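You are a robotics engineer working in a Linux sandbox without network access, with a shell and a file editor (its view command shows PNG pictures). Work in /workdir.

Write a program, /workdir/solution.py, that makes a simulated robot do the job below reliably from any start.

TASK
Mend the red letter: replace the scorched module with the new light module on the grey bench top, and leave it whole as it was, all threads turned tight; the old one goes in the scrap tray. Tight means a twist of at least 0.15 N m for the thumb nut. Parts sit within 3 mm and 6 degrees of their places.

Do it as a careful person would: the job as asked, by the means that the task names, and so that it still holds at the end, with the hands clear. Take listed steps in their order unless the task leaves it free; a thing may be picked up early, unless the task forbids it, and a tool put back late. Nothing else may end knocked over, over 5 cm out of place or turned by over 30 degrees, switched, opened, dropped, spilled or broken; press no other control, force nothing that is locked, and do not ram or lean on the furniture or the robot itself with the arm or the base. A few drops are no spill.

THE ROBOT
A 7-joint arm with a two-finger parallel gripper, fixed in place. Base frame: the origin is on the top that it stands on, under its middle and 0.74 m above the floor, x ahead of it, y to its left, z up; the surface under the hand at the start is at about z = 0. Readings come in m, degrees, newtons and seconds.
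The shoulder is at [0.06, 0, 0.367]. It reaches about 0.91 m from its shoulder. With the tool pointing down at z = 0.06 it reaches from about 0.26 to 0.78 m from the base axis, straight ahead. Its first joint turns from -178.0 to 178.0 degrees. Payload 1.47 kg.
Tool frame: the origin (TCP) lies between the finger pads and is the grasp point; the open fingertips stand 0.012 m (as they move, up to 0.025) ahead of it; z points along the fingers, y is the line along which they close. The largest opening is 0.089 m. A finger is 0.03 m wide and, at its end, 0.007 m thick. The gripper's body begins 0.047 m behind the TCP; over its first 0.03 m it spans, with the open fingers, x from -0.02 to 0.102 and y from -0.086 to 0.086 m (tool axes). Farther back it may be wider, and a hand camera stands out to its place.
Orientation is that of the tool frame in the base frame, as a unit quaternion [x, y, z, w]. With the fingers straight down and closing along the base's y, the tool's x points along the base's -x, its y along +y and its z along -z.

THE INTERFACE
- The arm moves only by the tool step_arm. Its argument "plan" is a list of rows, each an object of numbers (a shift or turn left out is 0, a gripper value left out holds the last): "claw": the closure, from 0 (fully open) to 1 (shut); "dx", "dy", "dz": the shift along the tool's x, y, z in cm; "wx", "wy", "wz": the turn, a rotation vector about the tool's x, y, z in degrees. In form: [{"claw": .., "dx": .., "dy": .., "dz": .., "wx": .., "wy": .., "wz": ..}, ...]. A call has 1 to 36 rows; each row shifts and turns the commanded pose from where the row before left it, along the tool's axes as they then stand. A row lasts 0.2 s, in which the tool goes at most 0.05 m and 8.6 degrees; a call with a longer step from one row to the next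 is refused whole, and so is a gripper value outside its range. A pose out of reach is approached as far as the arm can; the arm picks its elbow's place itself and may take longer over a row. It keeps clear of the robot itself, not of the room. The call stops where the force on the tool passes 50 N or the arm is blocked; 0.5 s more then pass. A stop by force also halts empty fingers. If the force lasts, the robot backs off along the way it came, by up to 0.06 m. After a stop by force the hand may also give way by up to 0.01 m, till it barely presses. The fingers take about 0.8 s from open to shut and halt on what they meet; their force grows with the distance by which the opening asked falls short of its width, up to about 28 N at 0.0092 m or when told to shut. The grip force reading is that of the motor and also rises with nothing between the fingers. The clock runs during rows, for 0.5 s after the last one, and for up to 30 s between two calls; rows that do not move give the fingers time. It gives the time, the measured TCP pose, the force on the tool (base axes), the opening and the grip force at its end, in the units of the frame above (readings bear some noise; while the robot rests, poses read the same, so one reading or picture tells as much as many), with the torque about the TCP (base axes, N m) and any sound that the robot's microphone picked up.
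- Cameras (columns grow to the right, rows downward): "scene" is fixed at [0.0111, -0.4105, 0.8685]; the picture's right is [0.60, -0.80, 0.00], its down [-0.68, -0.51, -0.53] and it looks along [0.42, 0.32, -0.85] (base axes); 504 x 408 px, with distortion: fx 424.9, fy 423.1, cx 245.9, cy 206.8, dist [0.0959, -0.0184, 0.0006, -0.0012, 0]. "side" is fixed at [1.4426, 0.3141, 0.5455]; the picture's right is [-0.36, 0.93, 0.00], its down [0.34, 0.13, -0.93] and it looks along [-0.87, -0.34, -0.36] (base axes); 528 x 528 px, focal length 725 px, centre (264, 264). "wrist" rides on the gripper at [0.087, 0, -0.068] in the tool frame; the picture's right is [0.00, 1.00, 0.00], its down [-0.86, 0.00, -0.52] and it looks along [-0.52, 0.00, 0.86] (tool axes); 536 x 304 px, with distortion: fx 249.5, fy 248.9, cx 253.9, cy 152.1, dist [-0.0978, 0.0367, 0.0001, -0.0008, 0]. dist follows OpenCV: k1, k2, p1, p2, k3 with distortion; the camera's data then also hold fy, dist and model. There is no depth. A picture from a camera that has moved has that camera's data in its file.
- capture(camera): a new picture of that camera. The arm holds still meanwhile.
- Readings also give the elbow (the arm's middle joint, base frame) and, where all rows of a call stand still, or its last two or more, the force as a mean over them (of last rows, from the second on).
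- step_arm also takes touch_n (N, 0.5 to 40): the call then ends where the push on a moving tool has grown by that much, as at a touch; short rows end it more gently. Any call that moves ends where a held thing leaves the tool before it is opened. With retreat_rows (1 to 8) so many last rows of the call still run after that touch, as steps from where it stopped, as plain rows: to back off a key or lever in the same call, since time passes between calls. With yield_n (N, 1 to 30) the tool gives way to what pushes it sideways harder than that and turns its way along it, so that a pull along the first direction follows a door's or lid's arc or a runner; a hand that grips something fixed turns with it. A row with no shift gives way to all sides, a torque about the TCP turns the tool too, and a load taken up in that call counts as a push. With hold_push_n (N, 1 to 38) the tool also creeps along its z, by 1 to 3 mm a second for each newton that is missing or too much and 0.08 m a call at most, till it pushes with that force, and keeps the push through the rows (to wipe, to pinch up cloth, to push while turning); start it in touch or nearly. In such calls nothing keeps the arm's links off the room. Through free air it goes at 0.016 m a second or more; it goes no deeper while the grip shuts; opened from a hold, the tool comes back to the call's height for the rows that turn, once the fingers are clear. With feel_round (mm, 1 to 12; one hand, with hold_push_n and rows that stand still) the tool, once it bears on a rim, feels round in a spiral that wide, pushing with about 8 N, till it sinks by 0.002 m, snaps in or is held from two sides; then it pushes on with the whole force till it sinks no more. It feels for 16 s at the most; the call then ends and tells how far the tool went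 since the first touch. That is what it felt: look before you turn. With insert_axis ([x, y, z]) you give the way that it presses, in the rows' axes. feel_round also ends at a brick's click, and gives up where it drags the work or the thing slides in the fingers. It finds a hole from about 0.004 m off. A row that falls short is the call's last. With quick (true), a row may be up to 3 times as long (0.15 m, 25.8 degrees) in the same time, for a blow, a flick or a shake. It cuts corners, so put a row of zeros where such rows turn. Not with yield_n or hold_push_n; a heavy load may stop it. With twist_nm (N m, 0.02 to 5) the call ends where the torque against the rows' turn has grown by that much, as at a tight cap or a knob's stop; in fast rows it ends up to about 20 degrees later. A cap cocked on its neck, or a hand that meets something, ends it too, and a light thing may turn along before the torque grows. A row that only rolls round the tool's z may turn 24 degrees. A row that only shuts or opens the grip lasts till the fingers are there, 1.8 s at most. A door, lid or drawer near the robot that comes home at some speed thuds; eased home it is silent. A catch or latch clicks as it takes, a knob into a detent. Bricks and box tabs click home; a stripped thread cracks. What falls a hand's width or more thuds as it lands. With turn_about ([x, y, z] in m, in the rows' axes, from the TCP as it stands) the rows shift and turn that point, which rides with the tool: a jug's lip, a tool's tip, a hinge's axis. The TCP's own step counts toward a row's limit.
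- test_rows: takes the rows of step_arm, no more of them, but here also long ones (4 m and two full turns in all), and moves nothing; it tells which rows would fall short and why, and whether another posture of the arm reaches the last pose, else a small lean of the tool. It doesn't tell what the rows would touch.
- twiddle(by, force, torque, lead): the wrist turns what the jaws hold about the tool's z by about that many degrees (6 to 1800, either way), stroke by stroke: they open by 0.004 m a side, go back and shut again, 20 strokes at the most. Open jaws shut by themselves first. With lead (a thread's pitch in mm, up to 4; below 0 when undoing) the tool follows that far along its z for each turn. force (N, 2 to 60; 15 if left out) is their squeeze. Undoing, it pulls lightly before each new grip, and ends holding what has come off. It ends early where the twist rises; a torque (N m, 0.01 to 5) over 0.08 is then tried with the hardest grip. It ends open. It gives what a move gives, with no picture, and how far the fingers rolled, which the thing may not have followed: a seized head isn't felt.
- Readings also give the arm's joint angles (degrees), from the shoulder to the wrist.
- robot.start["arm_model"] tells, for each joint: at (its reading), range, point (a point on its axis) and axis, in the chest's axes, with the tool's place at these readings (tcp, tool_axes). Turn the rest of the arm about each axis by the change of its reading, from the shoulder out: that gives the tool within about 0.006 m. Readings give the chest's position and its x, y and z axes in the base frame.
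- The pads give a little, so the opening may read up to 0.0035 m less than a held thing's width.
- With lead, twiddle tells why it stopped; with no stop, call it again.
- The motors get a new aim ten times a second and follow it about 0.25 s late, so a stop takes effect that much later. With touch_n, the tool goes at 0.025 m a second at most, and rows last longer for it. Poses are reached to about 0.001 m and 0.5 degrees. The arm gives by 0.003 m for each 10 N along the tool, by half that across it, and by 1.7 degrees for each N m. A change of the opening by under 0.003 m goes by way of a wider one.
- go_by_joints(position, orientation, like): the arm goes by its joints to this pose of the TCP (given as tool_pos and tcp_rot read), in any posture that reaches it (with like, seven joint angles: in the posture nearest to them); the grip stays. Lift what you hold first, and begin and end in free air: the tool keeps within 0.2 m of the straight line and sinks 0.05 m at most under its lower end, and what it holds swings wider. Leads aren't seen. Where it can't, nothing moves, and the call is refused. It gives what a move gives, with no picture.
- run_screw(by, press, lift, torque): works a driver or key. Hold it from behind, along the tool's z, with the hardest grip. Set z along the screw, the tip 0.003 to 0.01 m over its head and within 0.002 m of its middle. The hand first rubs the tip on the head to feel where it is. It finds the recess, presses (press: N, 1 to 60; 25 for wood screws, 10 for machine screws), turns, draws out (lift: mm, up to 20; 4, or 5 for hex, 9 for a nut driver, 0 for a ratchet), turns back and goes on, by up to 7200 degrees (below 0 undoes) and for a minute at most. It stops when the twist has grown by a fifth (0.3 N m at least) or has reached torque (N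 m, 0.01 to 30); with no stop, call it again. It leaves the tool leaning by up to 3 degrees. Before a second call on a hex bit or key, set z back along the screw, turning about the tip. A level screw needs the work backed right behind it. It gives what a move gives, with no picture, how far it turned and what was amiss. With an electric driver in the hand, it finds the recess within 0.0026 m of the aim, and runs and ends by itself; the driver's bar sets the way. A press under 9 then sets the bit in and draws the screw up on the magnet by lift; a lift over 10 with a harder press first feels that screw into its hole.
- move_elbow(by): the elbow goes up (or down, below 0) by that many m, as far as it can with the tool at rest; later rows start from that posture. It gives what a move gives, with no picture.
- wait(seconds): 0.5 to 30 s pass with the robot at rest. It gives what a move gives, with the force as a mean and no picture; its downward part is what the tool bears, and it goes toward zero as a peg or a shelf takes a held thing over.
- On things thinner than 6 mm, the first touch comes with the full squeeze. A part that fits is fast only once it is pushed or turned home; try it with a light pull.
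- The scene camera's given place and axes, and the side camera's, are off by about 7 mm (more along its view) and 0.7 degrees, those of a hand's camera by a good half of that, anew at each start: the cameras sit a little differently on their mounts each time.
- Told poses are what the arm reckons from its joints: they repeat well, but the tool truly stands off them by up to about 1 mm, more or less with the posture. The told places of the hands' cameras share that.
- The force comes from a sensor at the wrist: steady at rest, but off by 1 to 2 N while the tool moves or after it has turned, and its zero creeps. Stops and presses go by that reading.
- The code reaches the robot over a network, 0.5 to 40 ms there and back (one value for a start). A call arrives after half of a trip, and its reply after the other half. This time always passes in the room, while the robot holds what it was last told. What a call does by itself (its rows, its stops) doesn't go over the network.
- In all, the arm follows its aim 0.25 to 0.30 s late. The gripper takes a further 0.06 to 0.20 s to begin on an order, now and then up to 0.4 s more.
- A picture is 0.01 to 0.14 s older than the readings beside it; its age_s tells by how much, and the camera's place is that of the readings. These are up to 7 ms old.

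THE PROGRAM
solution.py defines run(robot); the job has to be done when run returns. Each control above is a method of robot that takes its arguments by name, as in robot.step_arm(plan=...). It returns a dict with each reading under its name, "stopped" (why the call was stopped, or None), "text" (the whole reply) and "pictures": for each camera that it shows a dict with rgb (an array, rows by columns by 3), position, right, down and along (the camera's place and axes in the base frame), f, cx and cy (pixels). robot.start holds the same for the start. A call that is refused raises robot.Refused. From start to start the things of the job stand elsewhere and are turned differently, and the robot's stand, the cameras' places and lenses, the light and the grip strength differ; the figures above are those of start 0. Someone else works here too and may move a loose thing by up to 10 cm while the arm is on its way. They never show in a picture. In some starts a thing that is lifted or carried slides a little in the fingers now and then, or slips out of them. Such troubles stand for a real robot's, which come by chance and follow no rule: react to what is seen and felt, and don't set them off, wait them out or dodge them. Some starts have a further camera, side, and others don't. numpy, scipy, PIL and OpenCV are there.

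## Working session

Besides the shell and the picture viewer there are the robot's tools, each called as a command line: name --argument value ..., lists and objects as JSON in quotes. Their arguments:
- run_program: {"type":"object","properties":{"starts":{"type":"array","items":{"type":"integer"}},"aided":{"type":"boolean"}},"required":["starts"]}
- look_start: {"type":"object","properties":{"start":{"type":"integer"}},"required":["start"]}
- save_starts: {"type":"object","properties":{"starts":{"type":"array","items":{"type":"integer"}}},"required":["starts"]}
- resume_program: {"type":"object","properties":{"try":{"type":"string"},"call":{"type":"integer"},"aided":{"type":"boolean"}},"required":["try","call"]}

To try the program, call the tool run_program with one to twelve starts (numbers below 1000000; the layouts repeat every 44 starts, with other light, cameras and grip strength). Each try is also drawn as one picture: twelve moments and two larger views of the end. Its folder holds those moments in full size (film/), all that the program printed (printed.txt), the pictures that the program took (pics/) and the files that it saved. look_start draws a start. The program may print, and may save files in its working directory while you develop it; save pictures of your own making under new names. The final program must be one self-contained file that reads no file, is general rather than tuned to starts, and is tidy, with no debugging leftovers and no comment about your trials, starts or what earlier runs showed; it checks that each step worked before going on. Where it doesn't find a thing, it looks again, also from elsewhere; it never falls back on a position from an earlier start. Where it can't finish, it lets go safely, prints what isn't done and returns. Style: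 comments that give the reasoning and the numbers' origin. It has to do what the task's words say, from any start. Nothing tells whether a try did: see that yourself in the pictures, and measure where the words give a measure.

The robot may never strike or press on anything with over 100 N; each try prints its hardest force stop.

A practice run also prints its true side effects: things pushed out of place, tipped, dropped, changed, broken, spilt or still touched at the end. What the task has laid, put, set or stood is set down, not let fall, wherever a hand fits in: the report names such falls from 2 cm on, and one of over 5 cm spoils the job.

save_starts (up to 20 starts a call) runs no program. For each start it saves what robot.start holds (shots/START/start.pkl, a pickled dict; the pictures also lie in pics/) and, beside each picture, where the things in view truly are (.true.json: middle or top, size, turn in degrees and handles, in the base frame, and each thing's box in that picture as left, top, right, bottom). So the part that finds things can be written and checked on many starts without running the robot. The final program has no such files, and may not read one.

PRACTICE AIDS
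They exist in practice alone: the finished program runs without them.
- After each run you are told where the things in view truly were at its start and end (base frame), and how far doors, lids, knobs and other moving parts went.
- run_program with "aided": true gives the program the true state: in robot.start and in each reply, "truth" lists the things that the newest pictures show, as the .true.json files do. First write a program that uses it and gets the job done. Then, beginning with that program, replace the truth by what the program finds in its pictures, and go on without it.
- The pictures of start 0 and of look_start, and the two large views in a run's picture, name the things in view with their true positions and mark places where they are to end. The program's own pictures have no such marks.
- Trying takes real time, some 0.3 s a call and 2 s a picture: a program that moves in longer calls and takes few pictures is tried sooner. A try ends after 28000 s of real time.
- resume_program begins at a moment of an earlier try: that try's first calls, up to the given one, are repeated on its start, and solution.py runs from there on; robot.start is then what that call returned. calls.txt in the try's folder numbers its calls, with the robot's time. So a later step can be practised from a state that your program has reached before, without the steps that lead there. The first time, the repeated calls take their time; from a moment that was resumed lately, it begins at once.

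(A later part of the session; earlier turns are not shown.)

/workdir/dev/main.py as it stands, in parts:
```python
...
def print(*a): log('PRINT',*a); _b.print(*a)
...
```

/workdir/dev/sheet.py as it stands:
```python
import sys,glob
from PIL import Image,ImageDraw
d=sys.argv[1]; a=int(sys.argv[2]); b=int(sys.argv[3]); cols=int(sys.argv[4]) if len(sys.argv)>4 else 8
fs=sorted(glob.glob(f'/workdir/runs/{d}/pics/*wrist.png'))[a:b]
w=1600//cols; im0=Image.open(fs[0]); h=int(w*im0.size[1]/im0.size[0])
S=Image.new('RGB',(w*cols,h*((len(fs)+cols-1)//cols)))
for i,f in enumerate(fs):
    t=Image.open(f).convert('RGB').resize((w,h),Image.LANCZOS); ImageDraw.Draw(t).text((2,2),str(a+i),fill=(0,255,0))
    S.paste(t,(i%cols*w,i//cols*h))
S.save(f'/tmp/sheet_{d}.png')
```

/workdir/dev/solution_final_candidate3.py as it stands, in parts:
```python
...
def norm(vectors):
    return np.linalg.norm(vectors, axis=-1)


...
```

run_program --starts '[73030,74000,75016,76030,77043,78013,79027,80040,81009,82022,83035,84004]'

```text
start 73030: the program ran to its end; ended at 748 s after 411 calls; force stops 0; side effects: none; picture: runs/048_start73030/film.png
truly, at the start (base frame, m): light module middle [0.624, 0.295, 0.008], turned 8.0 degrees; letter shell middle [0.444, 0.315, 0.03], turned 0.0 degrees; thumb nut middle [0.396, 0.397, 0.057], turned 0.0 degrees; thumb nut middle [0.498, 0.241, 0.057], turned 0.0 degrees; scrap tray top [0.223, 0.358, 0.004], turned 23.0 degrees; scrap tray middle [0.223, 0.358, 0.013], turned 23.0 degrees
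truly, at the end (base frame, m): light module middle [0.395, 0.296, 0.021], turned -90.0 degrees; letter shell middle [0.444, 0.315, 0.03], turned 0.0 degrees; thumb nut middle [0.395, 0.396, 0.057], turned 56.0 degrees; thumb nut middle [0.497, 0.24, 0.057], turned -75.0 degrees; scorched module middle [0.224, 0.362, 0.012], turned 114.0 degrees; scrap tray top [0.223, 0.358, 0.004], turned 23.0 degrees; letter plaque middle [0.442, 0.314, 0.03], turned 0.0 degrees; leaflet middle [0.468, 0.581, 0.133], turned -3.0 degrees; scrap tray middle [0.223, 0.358, 0.013], turned 23.0 degrees
The letter is mended.

start 74000: the program ran to its end; ended at 755 s after 412 calls; force stops 0; side effects: none; picture: runs/048_start74000/film.png
truly, at the start (base frame, m): light module middle [0.282, -0.011, 0.008], turned -147.0 degrees; letter shell middle [0.474, 0.029, 0.03], turned -135.0 degrees; thumb nut middle [0.566, 0.005, 0.057], turned -135.0 degrees; thumb nut middle [0.384, 0.043, 0.057], turned -135.0 degrees; scrap tray top [0.645, 0.157, 0.004], turned -110.0 degrees; leaflet middle [0.705, -0.105, 0.133], turned -137.0 degrees; letter plaque middle [0.476, 0.03, 0.03], turned -135.0 degrees; scrap tray middle [0.645, 0.157, 0.013], turned -110.0 degrees
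truly, at the end (base frame, m): light module middle [0.494, 0.077, 0.021], turned -45.0 degrees; letter shell middle [0.474, 0.031, 0.03], turned -135.0 degrees; thumb nut middle [0.566, 0.007, 0.057], turned -118.0 degrees; thumb nut middle [0.383, 0.044, 0.057], turned 105.0 degrees; scorched module middle [0.647, 0.157, 0.012], turned -65.0 degrees; scrap tray top [0.645, 0.157, 0.004], turned -110.0 degrees; letter plaque middle [0.475, 0.031, 0.03], turned -135.0 degrees; scrap tray middle [0.645, 0.157, 0.013], turned -110.0 degrees; leaflet middle [0.705, -0.105, 0.133], turned -137.0 degrees
The letter is mended.

start 75016: the program ran to its end; ended at 762 s after 424 calls; force stops 0; side effects: none; picture: runs/048_start75016/film.png
truly, at the start (base frame, m): light module middle [0.033, -0.335, 0.008], turned 170.0 degrees; letter shell middle [0.256, -0.265, 0.03], turned 180.0 degrees; thumb nut middle [0.304, -0.347, 0.057], turned 180.0 degrees; thumb nut middle [0.202, -0.191, 0.057], turned 180.0 degrees; scrap tray top [0.565, -0.316, 0.004], turned -167.0 degrees; leaflet middle [0.163, -0.52, 0.133], turned -176.0 degrees; letter plaque middle [0.257, -0.265, 0.03], turned 180.0 degrees
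truly, at the end (base frame, m): light module middle [0.304, -0.246, 0.021], turned 90.0 degrees; letter shell middle [0.257, -0.264, 0.03], turned 180.0 degrees; thumb nut middle [0.304, -0.347, 0.057], turned 77.0 degrees; thumb nut middle [0.203, -0.19, 0.057], turned 39.0 degrees; scorched module middle [0.568, -0.315, 0.012], turned -168.0 degrees; scrap tray top [0.565, -0.316, 0.004], turned -167.0 degrees; letter plaque middle [0.258, -0.264, 0.03], turned 180.0 degrees; leaflet middle [0.163, -0.52, 0.133], turned -176.0 degrees; scrap tray middle [0.565, -0.316, 0.013], turned -167.0 degrees
The letter is mended.

start 76030: the program ran to its end; ended at 736 s after 417 calls; force stops 0; side effects: none; picture: runs/048_start76030/film.png
truly, at the start (base frame, m): light module middle [0.338, -0.077, 0.008], turned -11.0 degrees; letter shell middle [0.306, -0.265, 0.03], turned 180.0 degrees; thumb nut middle [0.354, -0.347, 0.057], turned 180.0 degrees; thumb nut middle [0.252, -0.191, 0.057], turned 180.0 degrees; scrap tray top [0.505, -0.094, 0.004], turned -157.0 degrees; scrap tray middle [0.505, -0.094, 0.013], turned -157.0 degrees
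truly, at the end (base frame, m): light module middle [0.353, -0.245, 0.021], turned -91.0 degrees; letter shell middle [0.305, -0.263, 0.03], turned 179.0 degrees; thumb nut middle [0.351, -0.346, 0.057], turned 75.0 degrees; thumb nut middle [0.252, -0.188, 0.057], turned 12.0 degrees; scorched module middle [0.505, -0.093, 0.012], turned -67.0 degrees; scrap tray top [0.505, -0.094, 0.004], turned -157.0 degrees; letter plaque middle [0.306, -0.263, 0.03], turned 179.0 degrees; leaflet middle [0.282, -0.526, 0.133], turned 179.0 degrees; scrap tray middle [0.505, -0.094, 0.013], turned -157.0 degrees
The letter is mended.

start 77043: the program ran to its end; ended at 1021 s after 566 calls; force stops 0; side effects: none; picture: runs/048_start77043/film.png
truly, at the start (base frame, m): light module middle [0.042, -0.153, 0.008], turned -179.0 degrees; letter shell middle [0.206, -0.265, 0.03], turned 180.0 degrees; thumb nut middle [0.254, -0.347, 0.057], turned 180.0 degrees; thumb nut middle [0.152, -0.191, 0.057], turned 180.0 degrees; scrap tray top [0.495, -0.298, 0.004], turned 144.0 degrees; letter plaque middle [0.207, -0.265, 0.03], turned 180.0 degrees; leaflet middle [0.251, -0.512, 0.133], turned 177.0 degrees; scrap tray middle [0.495, -0.298, 0.013], turned 144.0 degrees
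truly, at the end (base frame, m): light module middle [0.25, -0.304, 0.021], turned -91.0 degrees; light module middle [0.252, -0.248, 0.021], turned 89.0 degrees; light module middle [0.249, -0.193, 0.021], turned 179.0 degrees; light module middle [0.194, -0.191, 0.021], turned 179.0 degrees; reflector plate middle [0.204, -0.266, 0.026], turned 178.0 degrees; letter shell middle [0.204, -0.265, 0.03], turned 179.0 degrees; thumb nut middle [0.249, -0.348, 0.057], turned 79.0 degrees; thumb nut middle [0.151, -0.19, 0.057], turned -154.0 degrees; scorched module middle [0.495, -0.298, 0.012], turned -126.0 degrees; scrap tray top [0.495, -0.298, 0.004], turned 144.0 degrees; letter plaque middle [0.205, -0.265, 0.03], turned 179.0 degrees; leaflet middle [0.251, -0.512, 0.133], turned 177.0 degrees; scrap tray middle [0.495, -0.298, 0.013], turned 144.0 degrees
The letter is mended.

start 78013: the program ran to its end; ended at 838 s after 468 calls; force stops 0; side effects: none; picture: runs/048_start78013/film.png
truly, at the start (base frame, m): light module middle [0.091, -0.156, 0.008], turned 16.0 degrees; letter shell middle [0.356, -0.115, 0.03], turned 180.0 degrees; thumb nut middle [0.404, -0.197, 0.057], turned 180.0 degrees; thumb nut middle [0.302, -0.041, 0.057], turned 180.0 degrees; scrap tray top [0.632, -0.114, 0.004], turned -174.0 degrees; leaflet middle [0.437, -0.374, 0.133], turned -176.0 degrees; letter plaque middle [0.357, -0.115, 0.03], turned 180.0 degrees; scrap tray middle [0.632, -0.114, 0.013], turned -174.0 degrees
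truly, at the end (base frame, m): light module middle [0.403, -0.095, 0.021], turned -90.0 degrees; letter shell middle [0.354, -0.112, 0.03], turned 180.0 degrees; thumb nut middle [0.404, -0.195, 0.057], turned 74.0 degrees; thumb nut middle [0.301, -0.039, 0.057], turned 45.0 degrees; scorched module middle [0.632, -0.114, 0.012], turned -83.0 degrees; scrap tray top [0.632, -0.114, 0.004], turned -174.0 degrees; letter plaque middle [0.357, -0.113, 0.03], turned -180.0 degrees; leaflet middle [0.437, -0.374, 0.133], turned -176.0 degrees; scrap tray middle [0.632, -0.114, 0.013], turned -174.0 degrees
The letter is mended.

start 79027: the program ran to its end; ended at 746 s after 417 calls; force stops 0; side effects: none; picture: runs/048_start79027/film.png
truly, at the start (base frame, m): light module middle [0.011, -0.341, 0.008], turned -80.0 degrees; letter shell middle [0.256, -0.265, 0.03], turned 180.0 degrees; thumb nut middle [0.304, -0.347, 0.057], turned 180.0 degrees; thumb nut middle [0.202, -0.191, 0.057], turned 180.0 degrees; scrap tray top [0.548, -0.281, 0.004], turned 145.0 degrees; leaflet middle [0.369, -0.523, 0.133], turned 177.0 degrees; letter plaque middle [0.257, -0.265, 0.03], turned 180.0 degrees
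truly, at the end (base frame, m): light module middle [0.303, -0.247, 0.021], turned -89.0 degrees; letter shell middle [0.256, -0.266, 0.03], turned -180.0 degrees; thumb nut middle [0.304, -0.347, 0.057], turned 25.0 degrees; thumb nut middle [0.201, -0.191, 0.057], turned 165.0 degrees; scorched module middle [0.546, -0.278, 0.012], turned -125.0 degrees; scrap tray top [0.548, -0.281, 0.004], turned 145.0 degrees; letter plaque middle [0.257, -0.265, 0.03], turned -180.0 degrees; leaflet middle [0.369, -0.523, 0.133], turned 177.0 degrees; scrap tray middle [0.548, -0.281, 0.013], turned 145.0 degrees
The letter is mended.

start 80040: the program ran to its end; ended at 902 s after 505 calls; force stops 0; side effects: none; picture: runs/048_start80040/film.png
truly, at the start (base frame, m): light module middle [0.018, -0.304, 0.008], turned 167.0 degrees; letter shell middle [0.256, -0.215, 0.03], turned 180.0 degrees; thumb nut middle [0.304, -0.297, 0.057], turned 180.0 degrees; thumb nut middle [0.202, -0.141, 0.057], turned 180.0 degrees; scrap tray top [0.513, -0.236, 0.004], turned 165.0 degrees; letter plaque middle [0.257, -0.215, 0.03], turned 180.0 degrees; scrap tray middle [0.513, -0.236, 0.013], turned 165.0 degrees; leaflet middle [0.283, -0.487, 0.133], turned -180.0 degrees
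truly, at the end (base frame, m): light module middle [0.301, -0.197, 0.021], turned -91.0 degrees; letter shell middle [0.252, -0.214, 0.03], turned 179.0 degrees; thumb nut middle [0.299, -0.297, 0.057], turned 47.0 degrees; thumb nut middle [0.2, -0.139, 0.057], turned -162.0 degrees; scorched module middle [0.514, -0.236, 0.012], turned 165.0 degrees; scrap tray top [0.513, -0.236, 0.004], turned 165.0 degrees; letter plaque middle [0.254, -0.214, 0.03], turned 179.0 degrees; leaflet middle [0.283, -0.487, 0.133], turned -180.0 degrees; scrap tray middle [0.513, -0.236, 0.013], turned 165.0 degrees
The letter is mended.

start 81009: the program ran to its end; ended at 924 s after 528 calls; force stops 0; side effects: none; picture: runs/048_start81009/film.png
truly, at the start (base frame, m): light module middle [-0.008, -0.287, 0.008], turned 179.0 degrees; letter shell middle [0.206, -0.265, 0.03], turned 180.0 degrees; thumb nut middle [0.254, -0.347, 0.057], turned 180.0 degrees; thumb nut middle [0.152, -0.191, 0.057], turned 180.0 degrees; scrap tray top [0.491, -0.133, 0.004], turned 147.0 degrees; leaflet middle [0.172, -0.527, 0.133], turned 178.0 degrees; letter plaque middle [0.207, -0.265, 0.03], turned 180.0 degrees
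truly, at the end (base frame, m): light module middle [0.252, -0.245, 0.021], turned -90.0 degrees; letter shell middle [0.204, -0.263, 0.03], turned 180.0 degrees; thumb nut middle [0.252, -0.344, 0.057], turned 54.0 degrees; thumb nut middle [0.151, -0.188, 0.057], turned 177.0 degrees; scorched module middle [0.491, -0.133, 0.012], turned -152.0 degrees; scrap tray top [0.491, -0.133, 0.004], turned 147.0 degrees; letter plaque middle [0.206, -0.262, 0.03], turned 180.0 degrees; leaflet middle [0.172, -0.527, 0.133], turned 178.0 degrees; scrap tray middle [0.491, -0.133, 0.013], turned 147.0 degrees
The letter is mended.

start 82022: the program ran to its end; ended at 1018 s after 562 calls; force stops 0; side effects: none; picture: runs/048_start82022/film.png
truly, at the start (base frame, m): light module middle [0.062, -0.262, 0.008], turned 119.0 degrees; letter shell middle [0.256, -0.215, 0.03], turned 180.0 degrees; thumb nut middle [0.304, -0.297, 0.057], turned 180.0 degrees; thumb nut middle [0.202, -0.141, 0.057], turned 180.0 degrees; scrap tray top [0.554, -0.183, 0.004], turned 166.0 degrees; letter plaque middle [0.257, -0.215, 0.03], turned 180.0 degrees; scrap tray middle [0.554, -0.183, 0.013], turned 166.0 degrees; leaflet middle [0.289, -0.464, 0.133], turned -177.0 degrees
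truly, at the end (base frame, m): light module middle [0.302, -0.193, 0.021], turned 90.0 degrees; letter shell middle [0.254, -0.212, 0.03], turned 180.0 degrees; thumb nut middle [0.303, -0.293, 0.057], turned 71.0 degrees; thumb nut middle [0.2, -0.137, 0.057], turned 179.0 degrees; scorched module middle [0.554, -0.181, 0.012], turned 136.0 degrees; scrap tray top [0.554, -0.183, 0.004], turned 166.0 degrees; letter plaque middle [0.256, -0.211, 0.03], turned -180.0 degrees; leaflet middle [0.289, -0.464, 0.133], turned -177.0 degrees; scrap tray middle [0.554, -0.183, 0.013], turned 166.0 degrees
The letter is mended.

start 83035: the program ran to its end; ended at 754 s after 426 calls; force stops 0; side effects: none; picture: runs/048_start83035/film.png
truly, at the start (base frame, m): light module middle [0.21, 0.091, 0.008], turned -32.0 degrees; letter shell middle [0.315, 0.356, 0.03], turned -90.0 degrees; thumb nut middle [0.397, 0.404, 0.057], turned -90.0 degrees; thumb nut middle [0.241, 0.302, 0.057], turned -90.0 degrees; scrap tray top [0.137, 0.648, 0.004], turned -60.0 degrees; letter plaque middle [0.315, 0.358, 0.03], turned -90.0 degrees; leaflet middle [0.585, 0.283, 0.133], turned -92.0 degrees
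truly, at the end (base frame, m): light module middle [0.296, 0.401, 0.021], turned 0.0 degrees; letter shell middle [0.314, 0.353, 0.03], turned -90.0 degrees; thumb nut middle [0.396, 0.4, 0.057], turned 169.0 degrees; thumb nut middle [0.239, 0.299, 0.057], turned 135.0 degrees; scorched module middle [0.14, 0.649, 0.012], turned -60.0 degrees; scrap tray top [0.137, 0.648, 0.004], turned -60.0 degrees; letter plaque middle [0.313, 0.354, 0.03], turned -90.0 degrees; leaflet middle [0.585, 0.283, 0.133], turned -92.0 degrees; scrap tray middle [0.137, 0.648, 0.013], turned -60.0 degrees
The letter is mended.

start 84004: the program ran to its end; ended at 731 s after 406 calls; force stops 0; side effects: none; picture: runs/048_start84004/film.png
truly, at the start (base frame, m): light module middle [0.255, 0.148, 0.008], turned -89.0 degrees; letter shell middle [0.315, 0.356, 0.03], turned -90.0 degrees; thumb nut middle [0.397, 0.404, 0.057], turned -90.0 degrees; thumb nut middle [0.241, 0.302, 0.057], turned -90.0 degrees; scrap tray top [0.323, 0.564, 0.004], turned -51.0 degrees; letter plaque middle [0.315, 0.358, 0.03], turned -90.0 degrees; leaflet middle [0.597, 0.374, 0.133], turned -89.0 degrees; scrap tray middle [0.323, 0.564, 0.013], turned -51.0 degrees
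truly, at the end (base frame, m): light module middle [0.295, 0.402, 0.021], turned 0.0 degrees; letter shell middle [0.313, 0.354, 0.03], turned -91.0 degrees; thumb nut middle [0.395, 0.402, 0.057], turned 163.0 degrees; thumb nut middle [0.238, 0.301, 0.057], turned 166.0 degrees; scorched module middle [0.322, 0.565, 0.012], turned -21.0 degrees; scrap tray top [0.323, 0.564, 0.004], turned -51.0 degrees; letter plaque middle [0.312, 0.356, 0.03], turned -90.0 degrees; scrap tray middle [0.323, 0.564, 0.013], turned -51.0 degrees; leaflet middle [0.597, 0.374, 0.133], turned -89.0 degrees
The letter is mended.
```

```bash
cd /workdir; for d in runs/048_*; do echo $d $(ls $d/pics/*.png | wc -l) $(ls $d/pics/*wrist.png | wc -l); done
python - <<'E'
import numpy as np
# start: plaque(x,y,yaw) module(x,y,yaw) shell(x,y,yaw) nut1 nut2, as told at the end
D={61003:((.207,-.314,-180),(.253,-.296,-89),(.205,-.314,-180),(.254,-.396),(.151,-.24)),
62017:((.256,-.265,180),(.303,-.247,-90),(.254,-.265,180),(.302,-.347),(.201,-.19)),
63001:((.314,.355,-89),(.296,.4,0),(.314,.353,-89),(.395,.402),(.241,.298)),
65011:((.157,-.265,180),(.203,-.247,-90),(.155,-.265,-180),(.203,-.347),(.101,-.191)),
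66028:((.256,-.112,180),(.302,-.094,89),(.254,-.112,180),(.302,-.194),(.201,-.038)),
67009:((.258,-.316,180),(.304,-.298,90),(.257,-.316,180),(.304,-.398),(.203,-.242)),
68002:((.256,-.165,-179),(.303,-.147,91),(.255,-.165,-179),(.304,-.246),(.2,-.092)),
69030:((.256,-.214,-180),(.303,-.196,90),(.255,-.215,-180),(.303,-.296),(.201,-.14)),
70013:((.317,.355,-90),(.3,.401,0),(.317,.353,-90),(.4,.401),(.243,.299)),
71005:((.307,-.215,179),(.353,-.198,89),(.306,-.216,180),(.353,-.297),(.252,-.14)),
72038:((.207,-.314,180),(.254,-.296,-91),(.206,-.315,179),(.253,-.396),(.152,-.239)),
64020:((.305,-.165,-180),(.352,-.203,-90),(.303,-.165,-180),(.352,-.247),(.25,-.092)),
73030:((.442,.314,0),(.395,.296,-90),(.444,.315,0),(.395,.396),(.497,.24)),
74000:((.475,.031,-135),(.494,.077,-45),(.474,.031,-135),(.566,.007),(.383,.044)),
75016:((.258,-.264,180),(.304,-.246,90),(.257,-.264,180),(.304,-.347),(.203,-.19)),
76030:((.306,-.263,179),(.353,-.245,-91),(.305,-.263,179),(.351,-.346),(.252,-.188)),
77043:((.205,-.265,179),(.252,-.248,89),(.204,-.265,179),(.249,-.348),(.151,-.19)),
78013:((.357,-.113,-180),(.403,-.095,-90),(.354,-.112,180),(.404,-.195),(.301,-.039)),
79027:((.257,-.265,-180),(.303,-.247,-89),(.256,-.266,-180),(.304,-.347),(.201,-.191)),
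80040:((.254,-.214,179),(.301,-.197,-91),(.252,-.214,179),(.299,-.297),(.2,-.139)),
81009:((.206,-.262,180),(.252,-.245,-90),(.204,-.263,180),(.252,-.344),(.151,-.188)),
82022:((.256,-.211,-180),(.302,-.193,90),(.254,-.212,180),(.303,-.293),(.2,-.137)),
83035:((.313,.354,-90),(.296,.401,0),(.314,.353,-90),(.396,.4),(.239,.299)),
84004:((.312,.356,-90),(.295,.402,0),(.313,.354,-91),(.395,.402),(.238,.301))}
R=[]
for s,(p,*o) in D.items():
    a=np.radians(p[2]); M=np.array([[np.cos(a),np.sin(a)],[-np.sin(a),np.cos(a)]])
    R.append([M@(np.array(q[:2])-p[:2])*1000 for q in o])
R=np.array(R); m=np.median(R,0); print('median seats mm',m.round(1).tolist())
for s,r in zip(D,R): print(s,np.linalg.norm(r-m,axis=1).round(1))
E
for s in 77043 78013 80040 81009 82022; do python dev/sheet.py 048_start$s 12 200 9; done
```

```text
runs/048_start73030 69 67
runs/048_start74000 70 68
runs/048_start75016 69 67
runs/048_start76030 69 67
runs/048_start77043 83 79
runs/048_start78013 85 83
runs/048_start79027 69 67
runs/048_start80040 76 74
runs/048_start81009 69 67
runs/048_start82022 78 76
runs/048_start83035 73 71
runs/048_start84004 69 67
median seats mm [[-46.0, -18.0], [2.0, 0.0], [-46.2, 82.0], [55.2, -74.0]]
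61003 [0.  0.  0.8 0.8]
62017 [1.  0.  0.2 1. ]
63001 [1.  0.  0.7 0.6]
65011 [0.  0.  0.2 0.8]
66028 [0.  0.  0.2 0.2]
67009 [0.  1.  0.2 0.2]
68002 [1.5 1.  0.4 0.4]
69030 [1.  1.4 0.8 0.2]
70013 [1.  0.  1.  0.8]
71005 [0.4 1.4 1.5 1.2]
72038 [1.  1.4 0.2 1. ]
64020 [56.   0.   0.8  1. ]
73030 [1.  1.  0.8 0.2]
74000 [1.1 1.5 1.3 0.8]
75016 [0.  1.  1.  0.2]
76030 [1.1 1.  0.3 0.2]
77043 [0.7 1.  0.8 0.2]
78013 [0.  1.4 0.8 0.8]
79027 [0.  1.4 0.8 0.8]
80040 [0.7 0.  0.3 0.2]
81009 [1.  1.  0.2 0.2]
82022 [0.  1.  0.8 0.8]
83035 [1.4 1.4 1.  0.2]
84004 [1.  1.  1.  0.2]
```

```bash
cd /workdir; python - <<'E'
import glob
from PIL import Image
fs=sorted(glob.glob('runs/047_start64020/pics/*wrist.png'))
ims=[Image.open(fs[i]).convert('RGB') for i in (36,71,72,77)]
w,h=ims[0].size; k=1.4; w,h=int(w*k),int(h*k)
S=Image.new('RGB',(2*w,2*h))
for i,t in enumerate(ims): S.paste(t.resize((w,h),Image.LANCZOS),(i%2*w,i//2*h))
S.save('/tmp/m64020.png')
E
python dev/sheet.py 048_start83035 12 200 9; ls /tmp/sheet_048*
```

```text
/tmp/sheet_048_start77043.png
/tmp/sheet_048_start78013.png
/tmp/sheet_048_start80040.png
/tmp/sheet_048_start81009.png
/tmp/sheet_048_start82022.png
/tmp/sheet_048_start83035.png
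```

View /tmp/m64020.png

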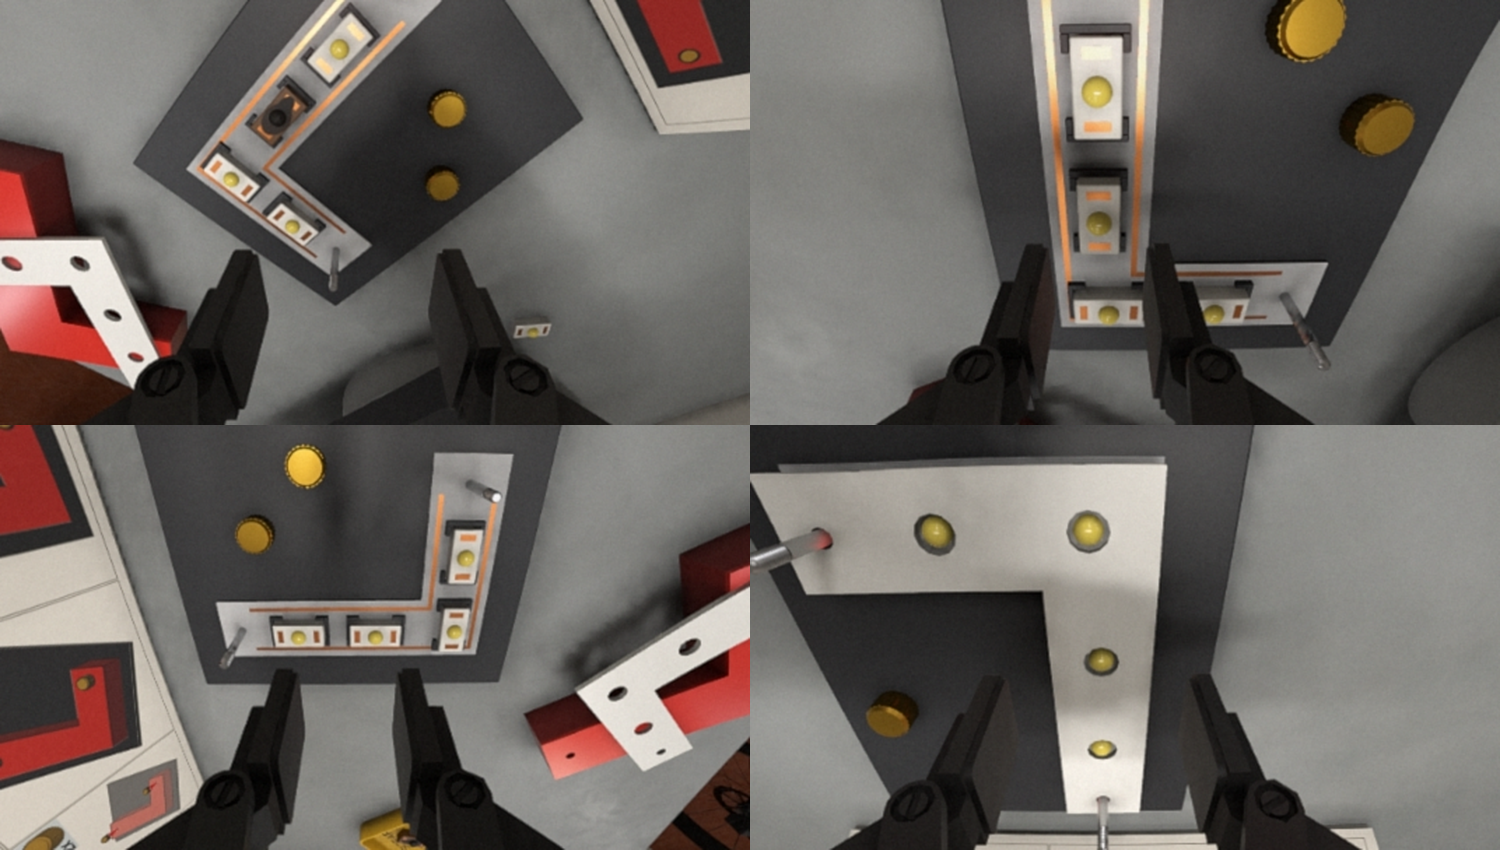

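View /tmp/sheet_048_start77043.png

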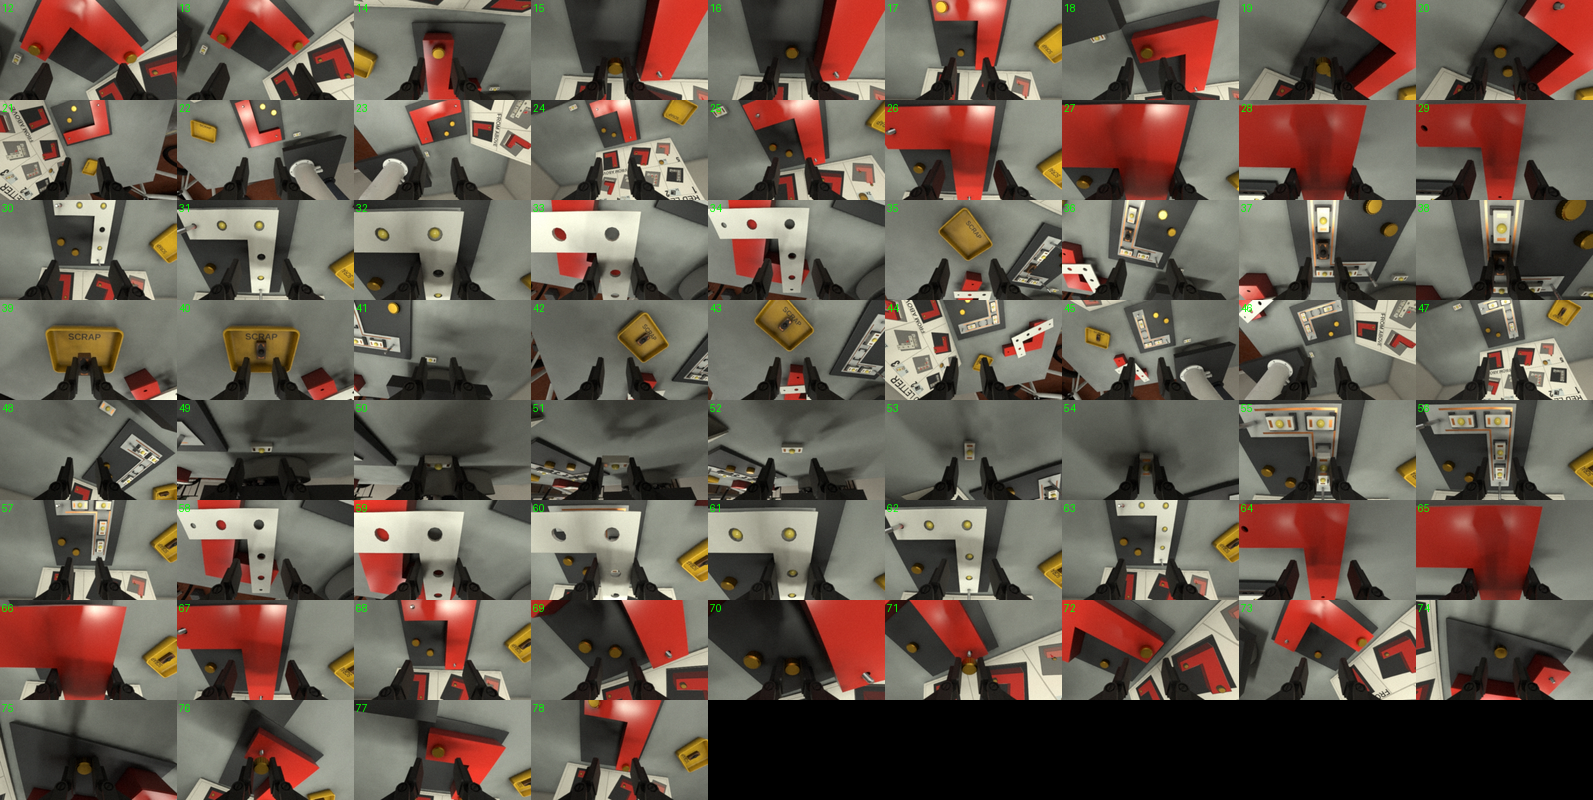

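View /tmp/sheet_048_start78013.png

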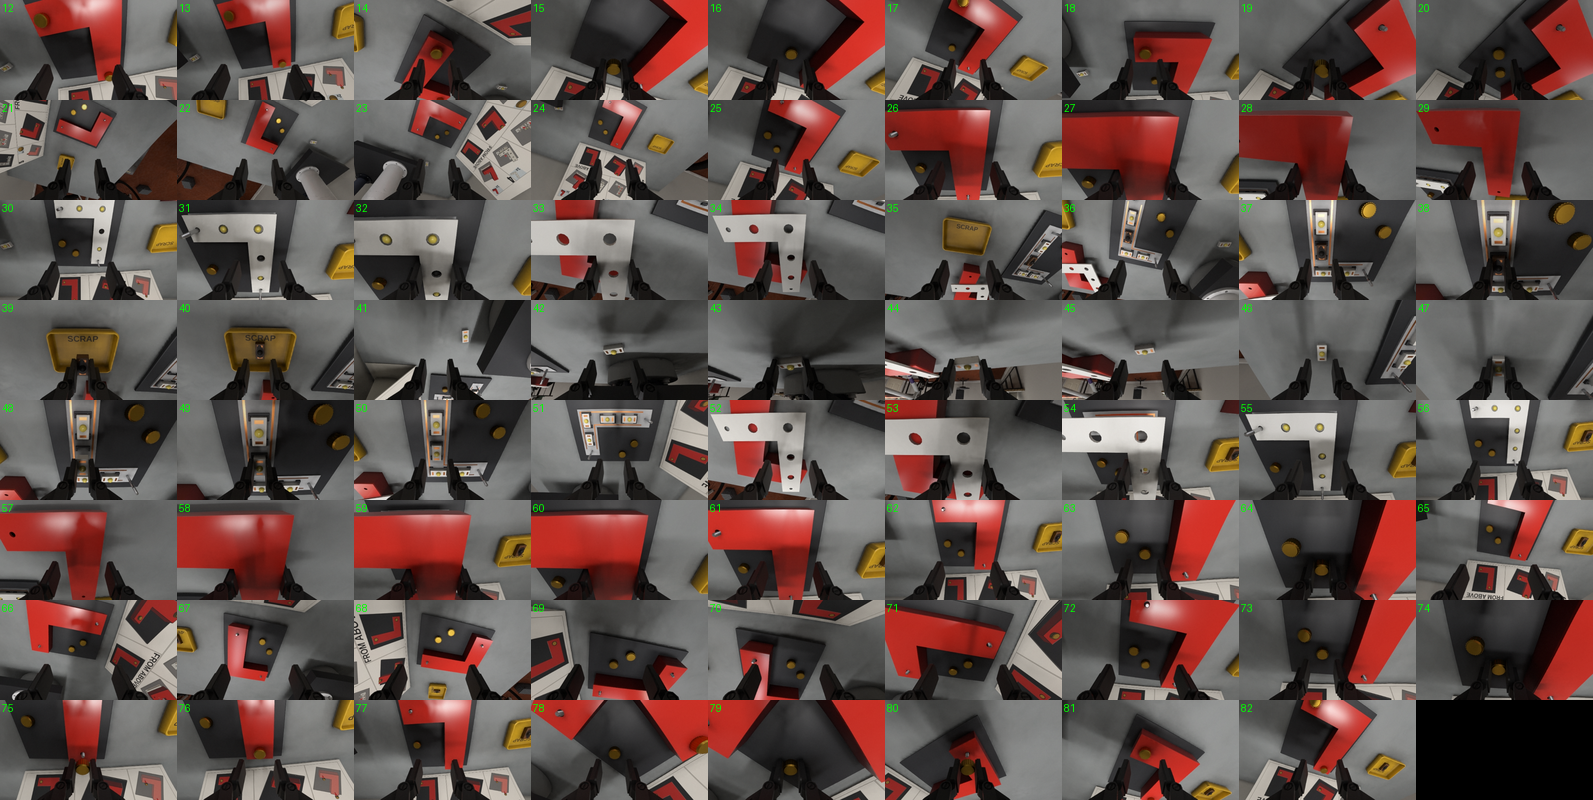

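View /tmp/sheet_048_start80040.png

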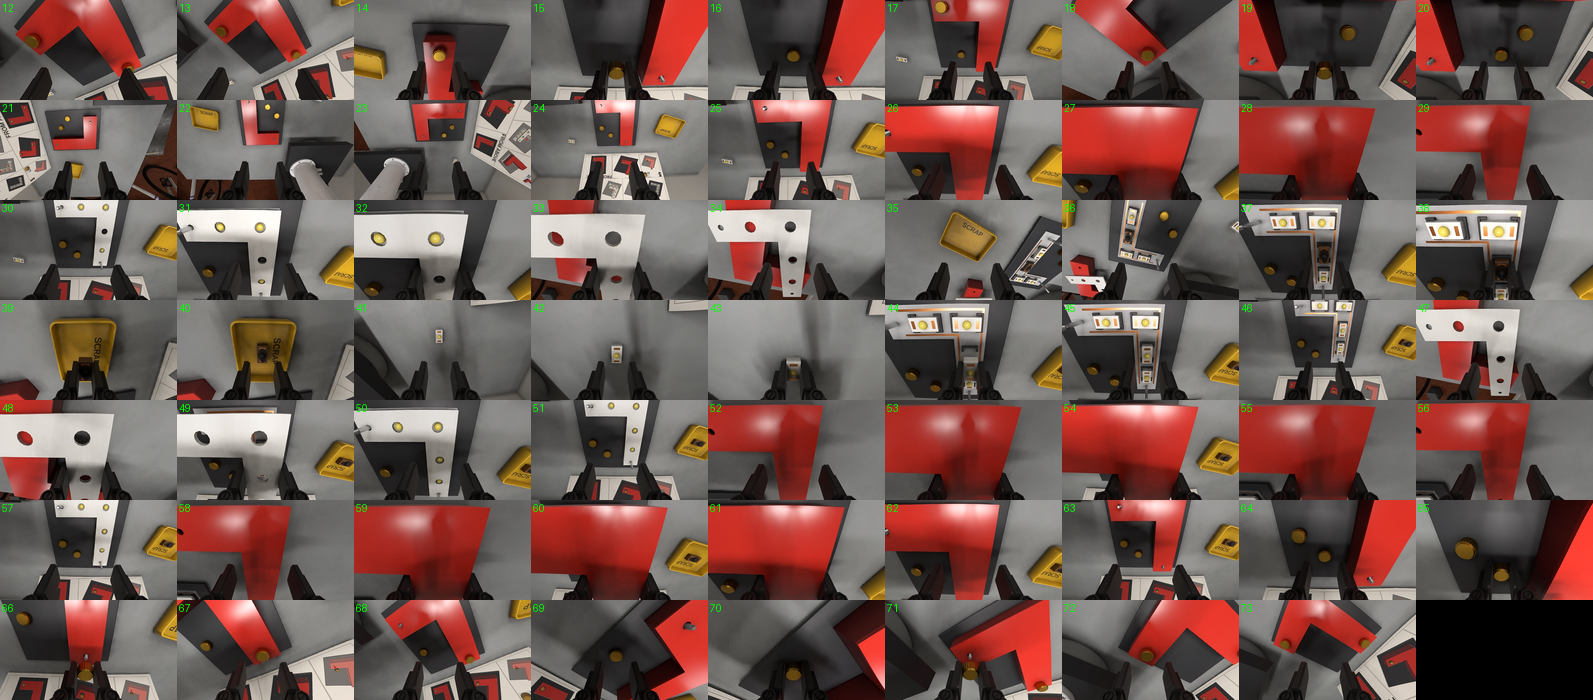

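View /tmp/sheet_048_start82022.png

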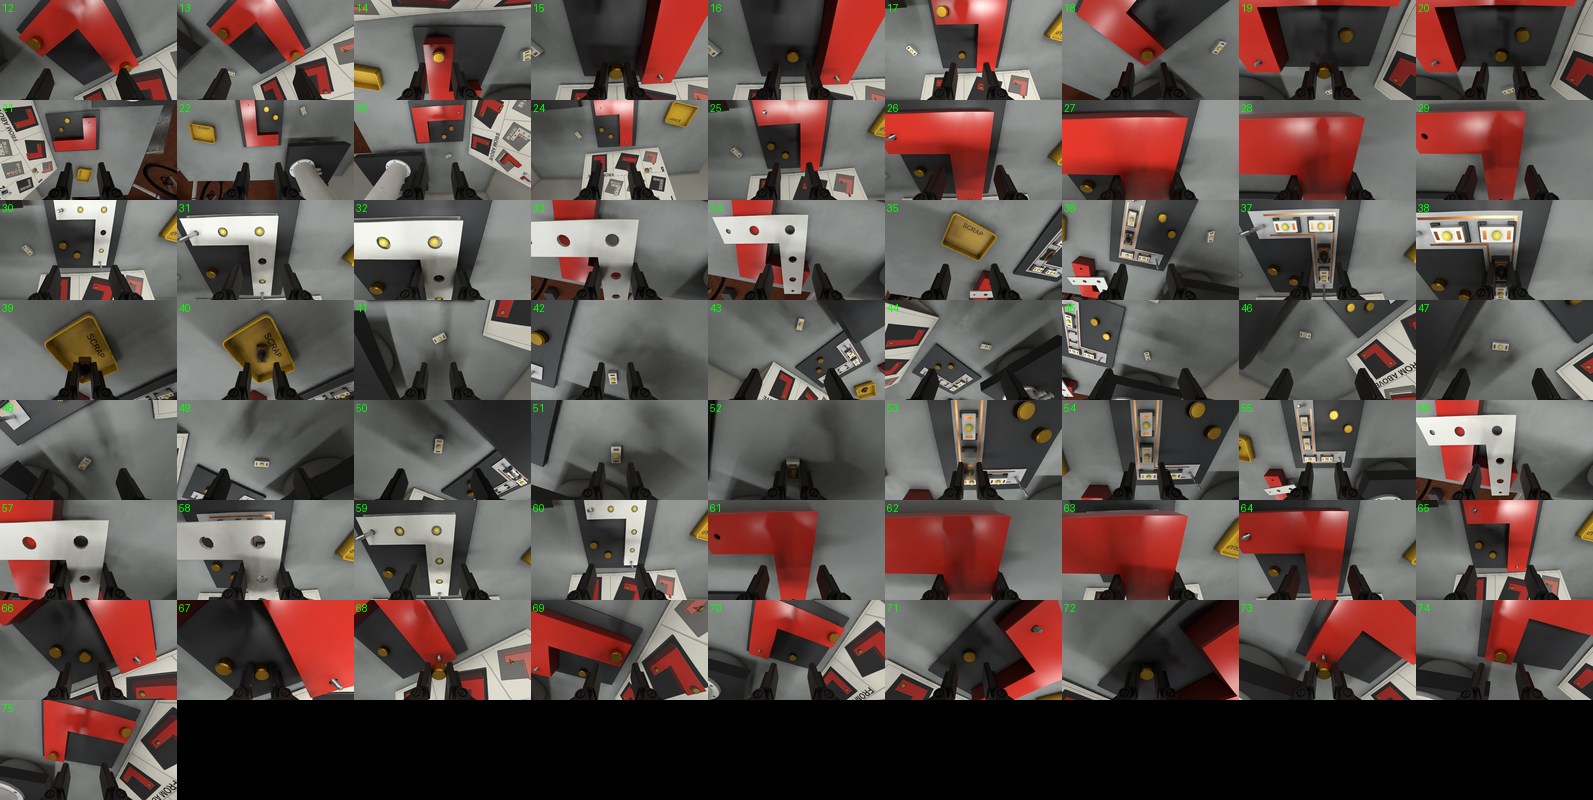

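View /tmp/sheet_048_start83035.png

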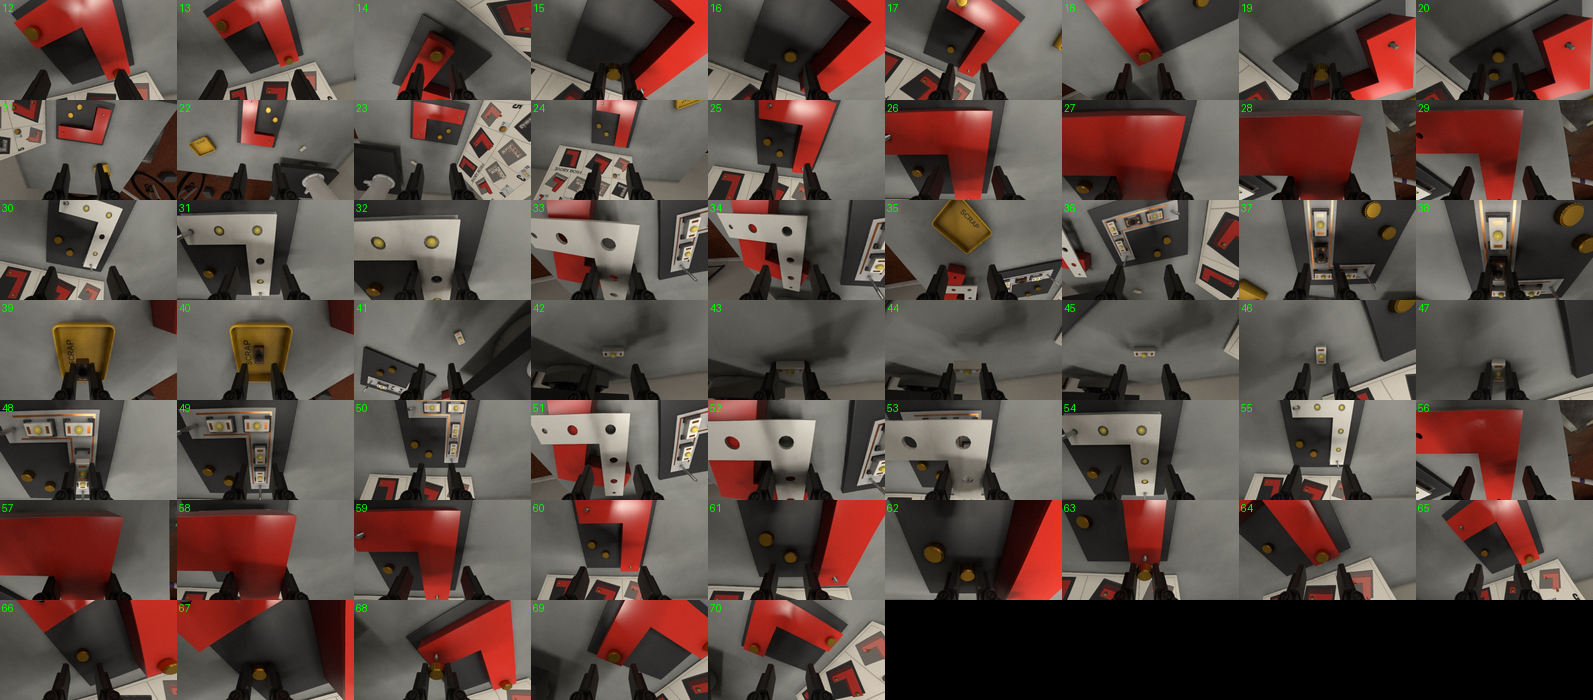

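```bash
cd /workdir; cmp solution.py runs/048_start84004/solution.py && cmp solution.py runs/047_start61003/solution.py && echo "solution.py is the file used in all 24 tries"
```

```text
solution.py is the file used in all 24 tries
```

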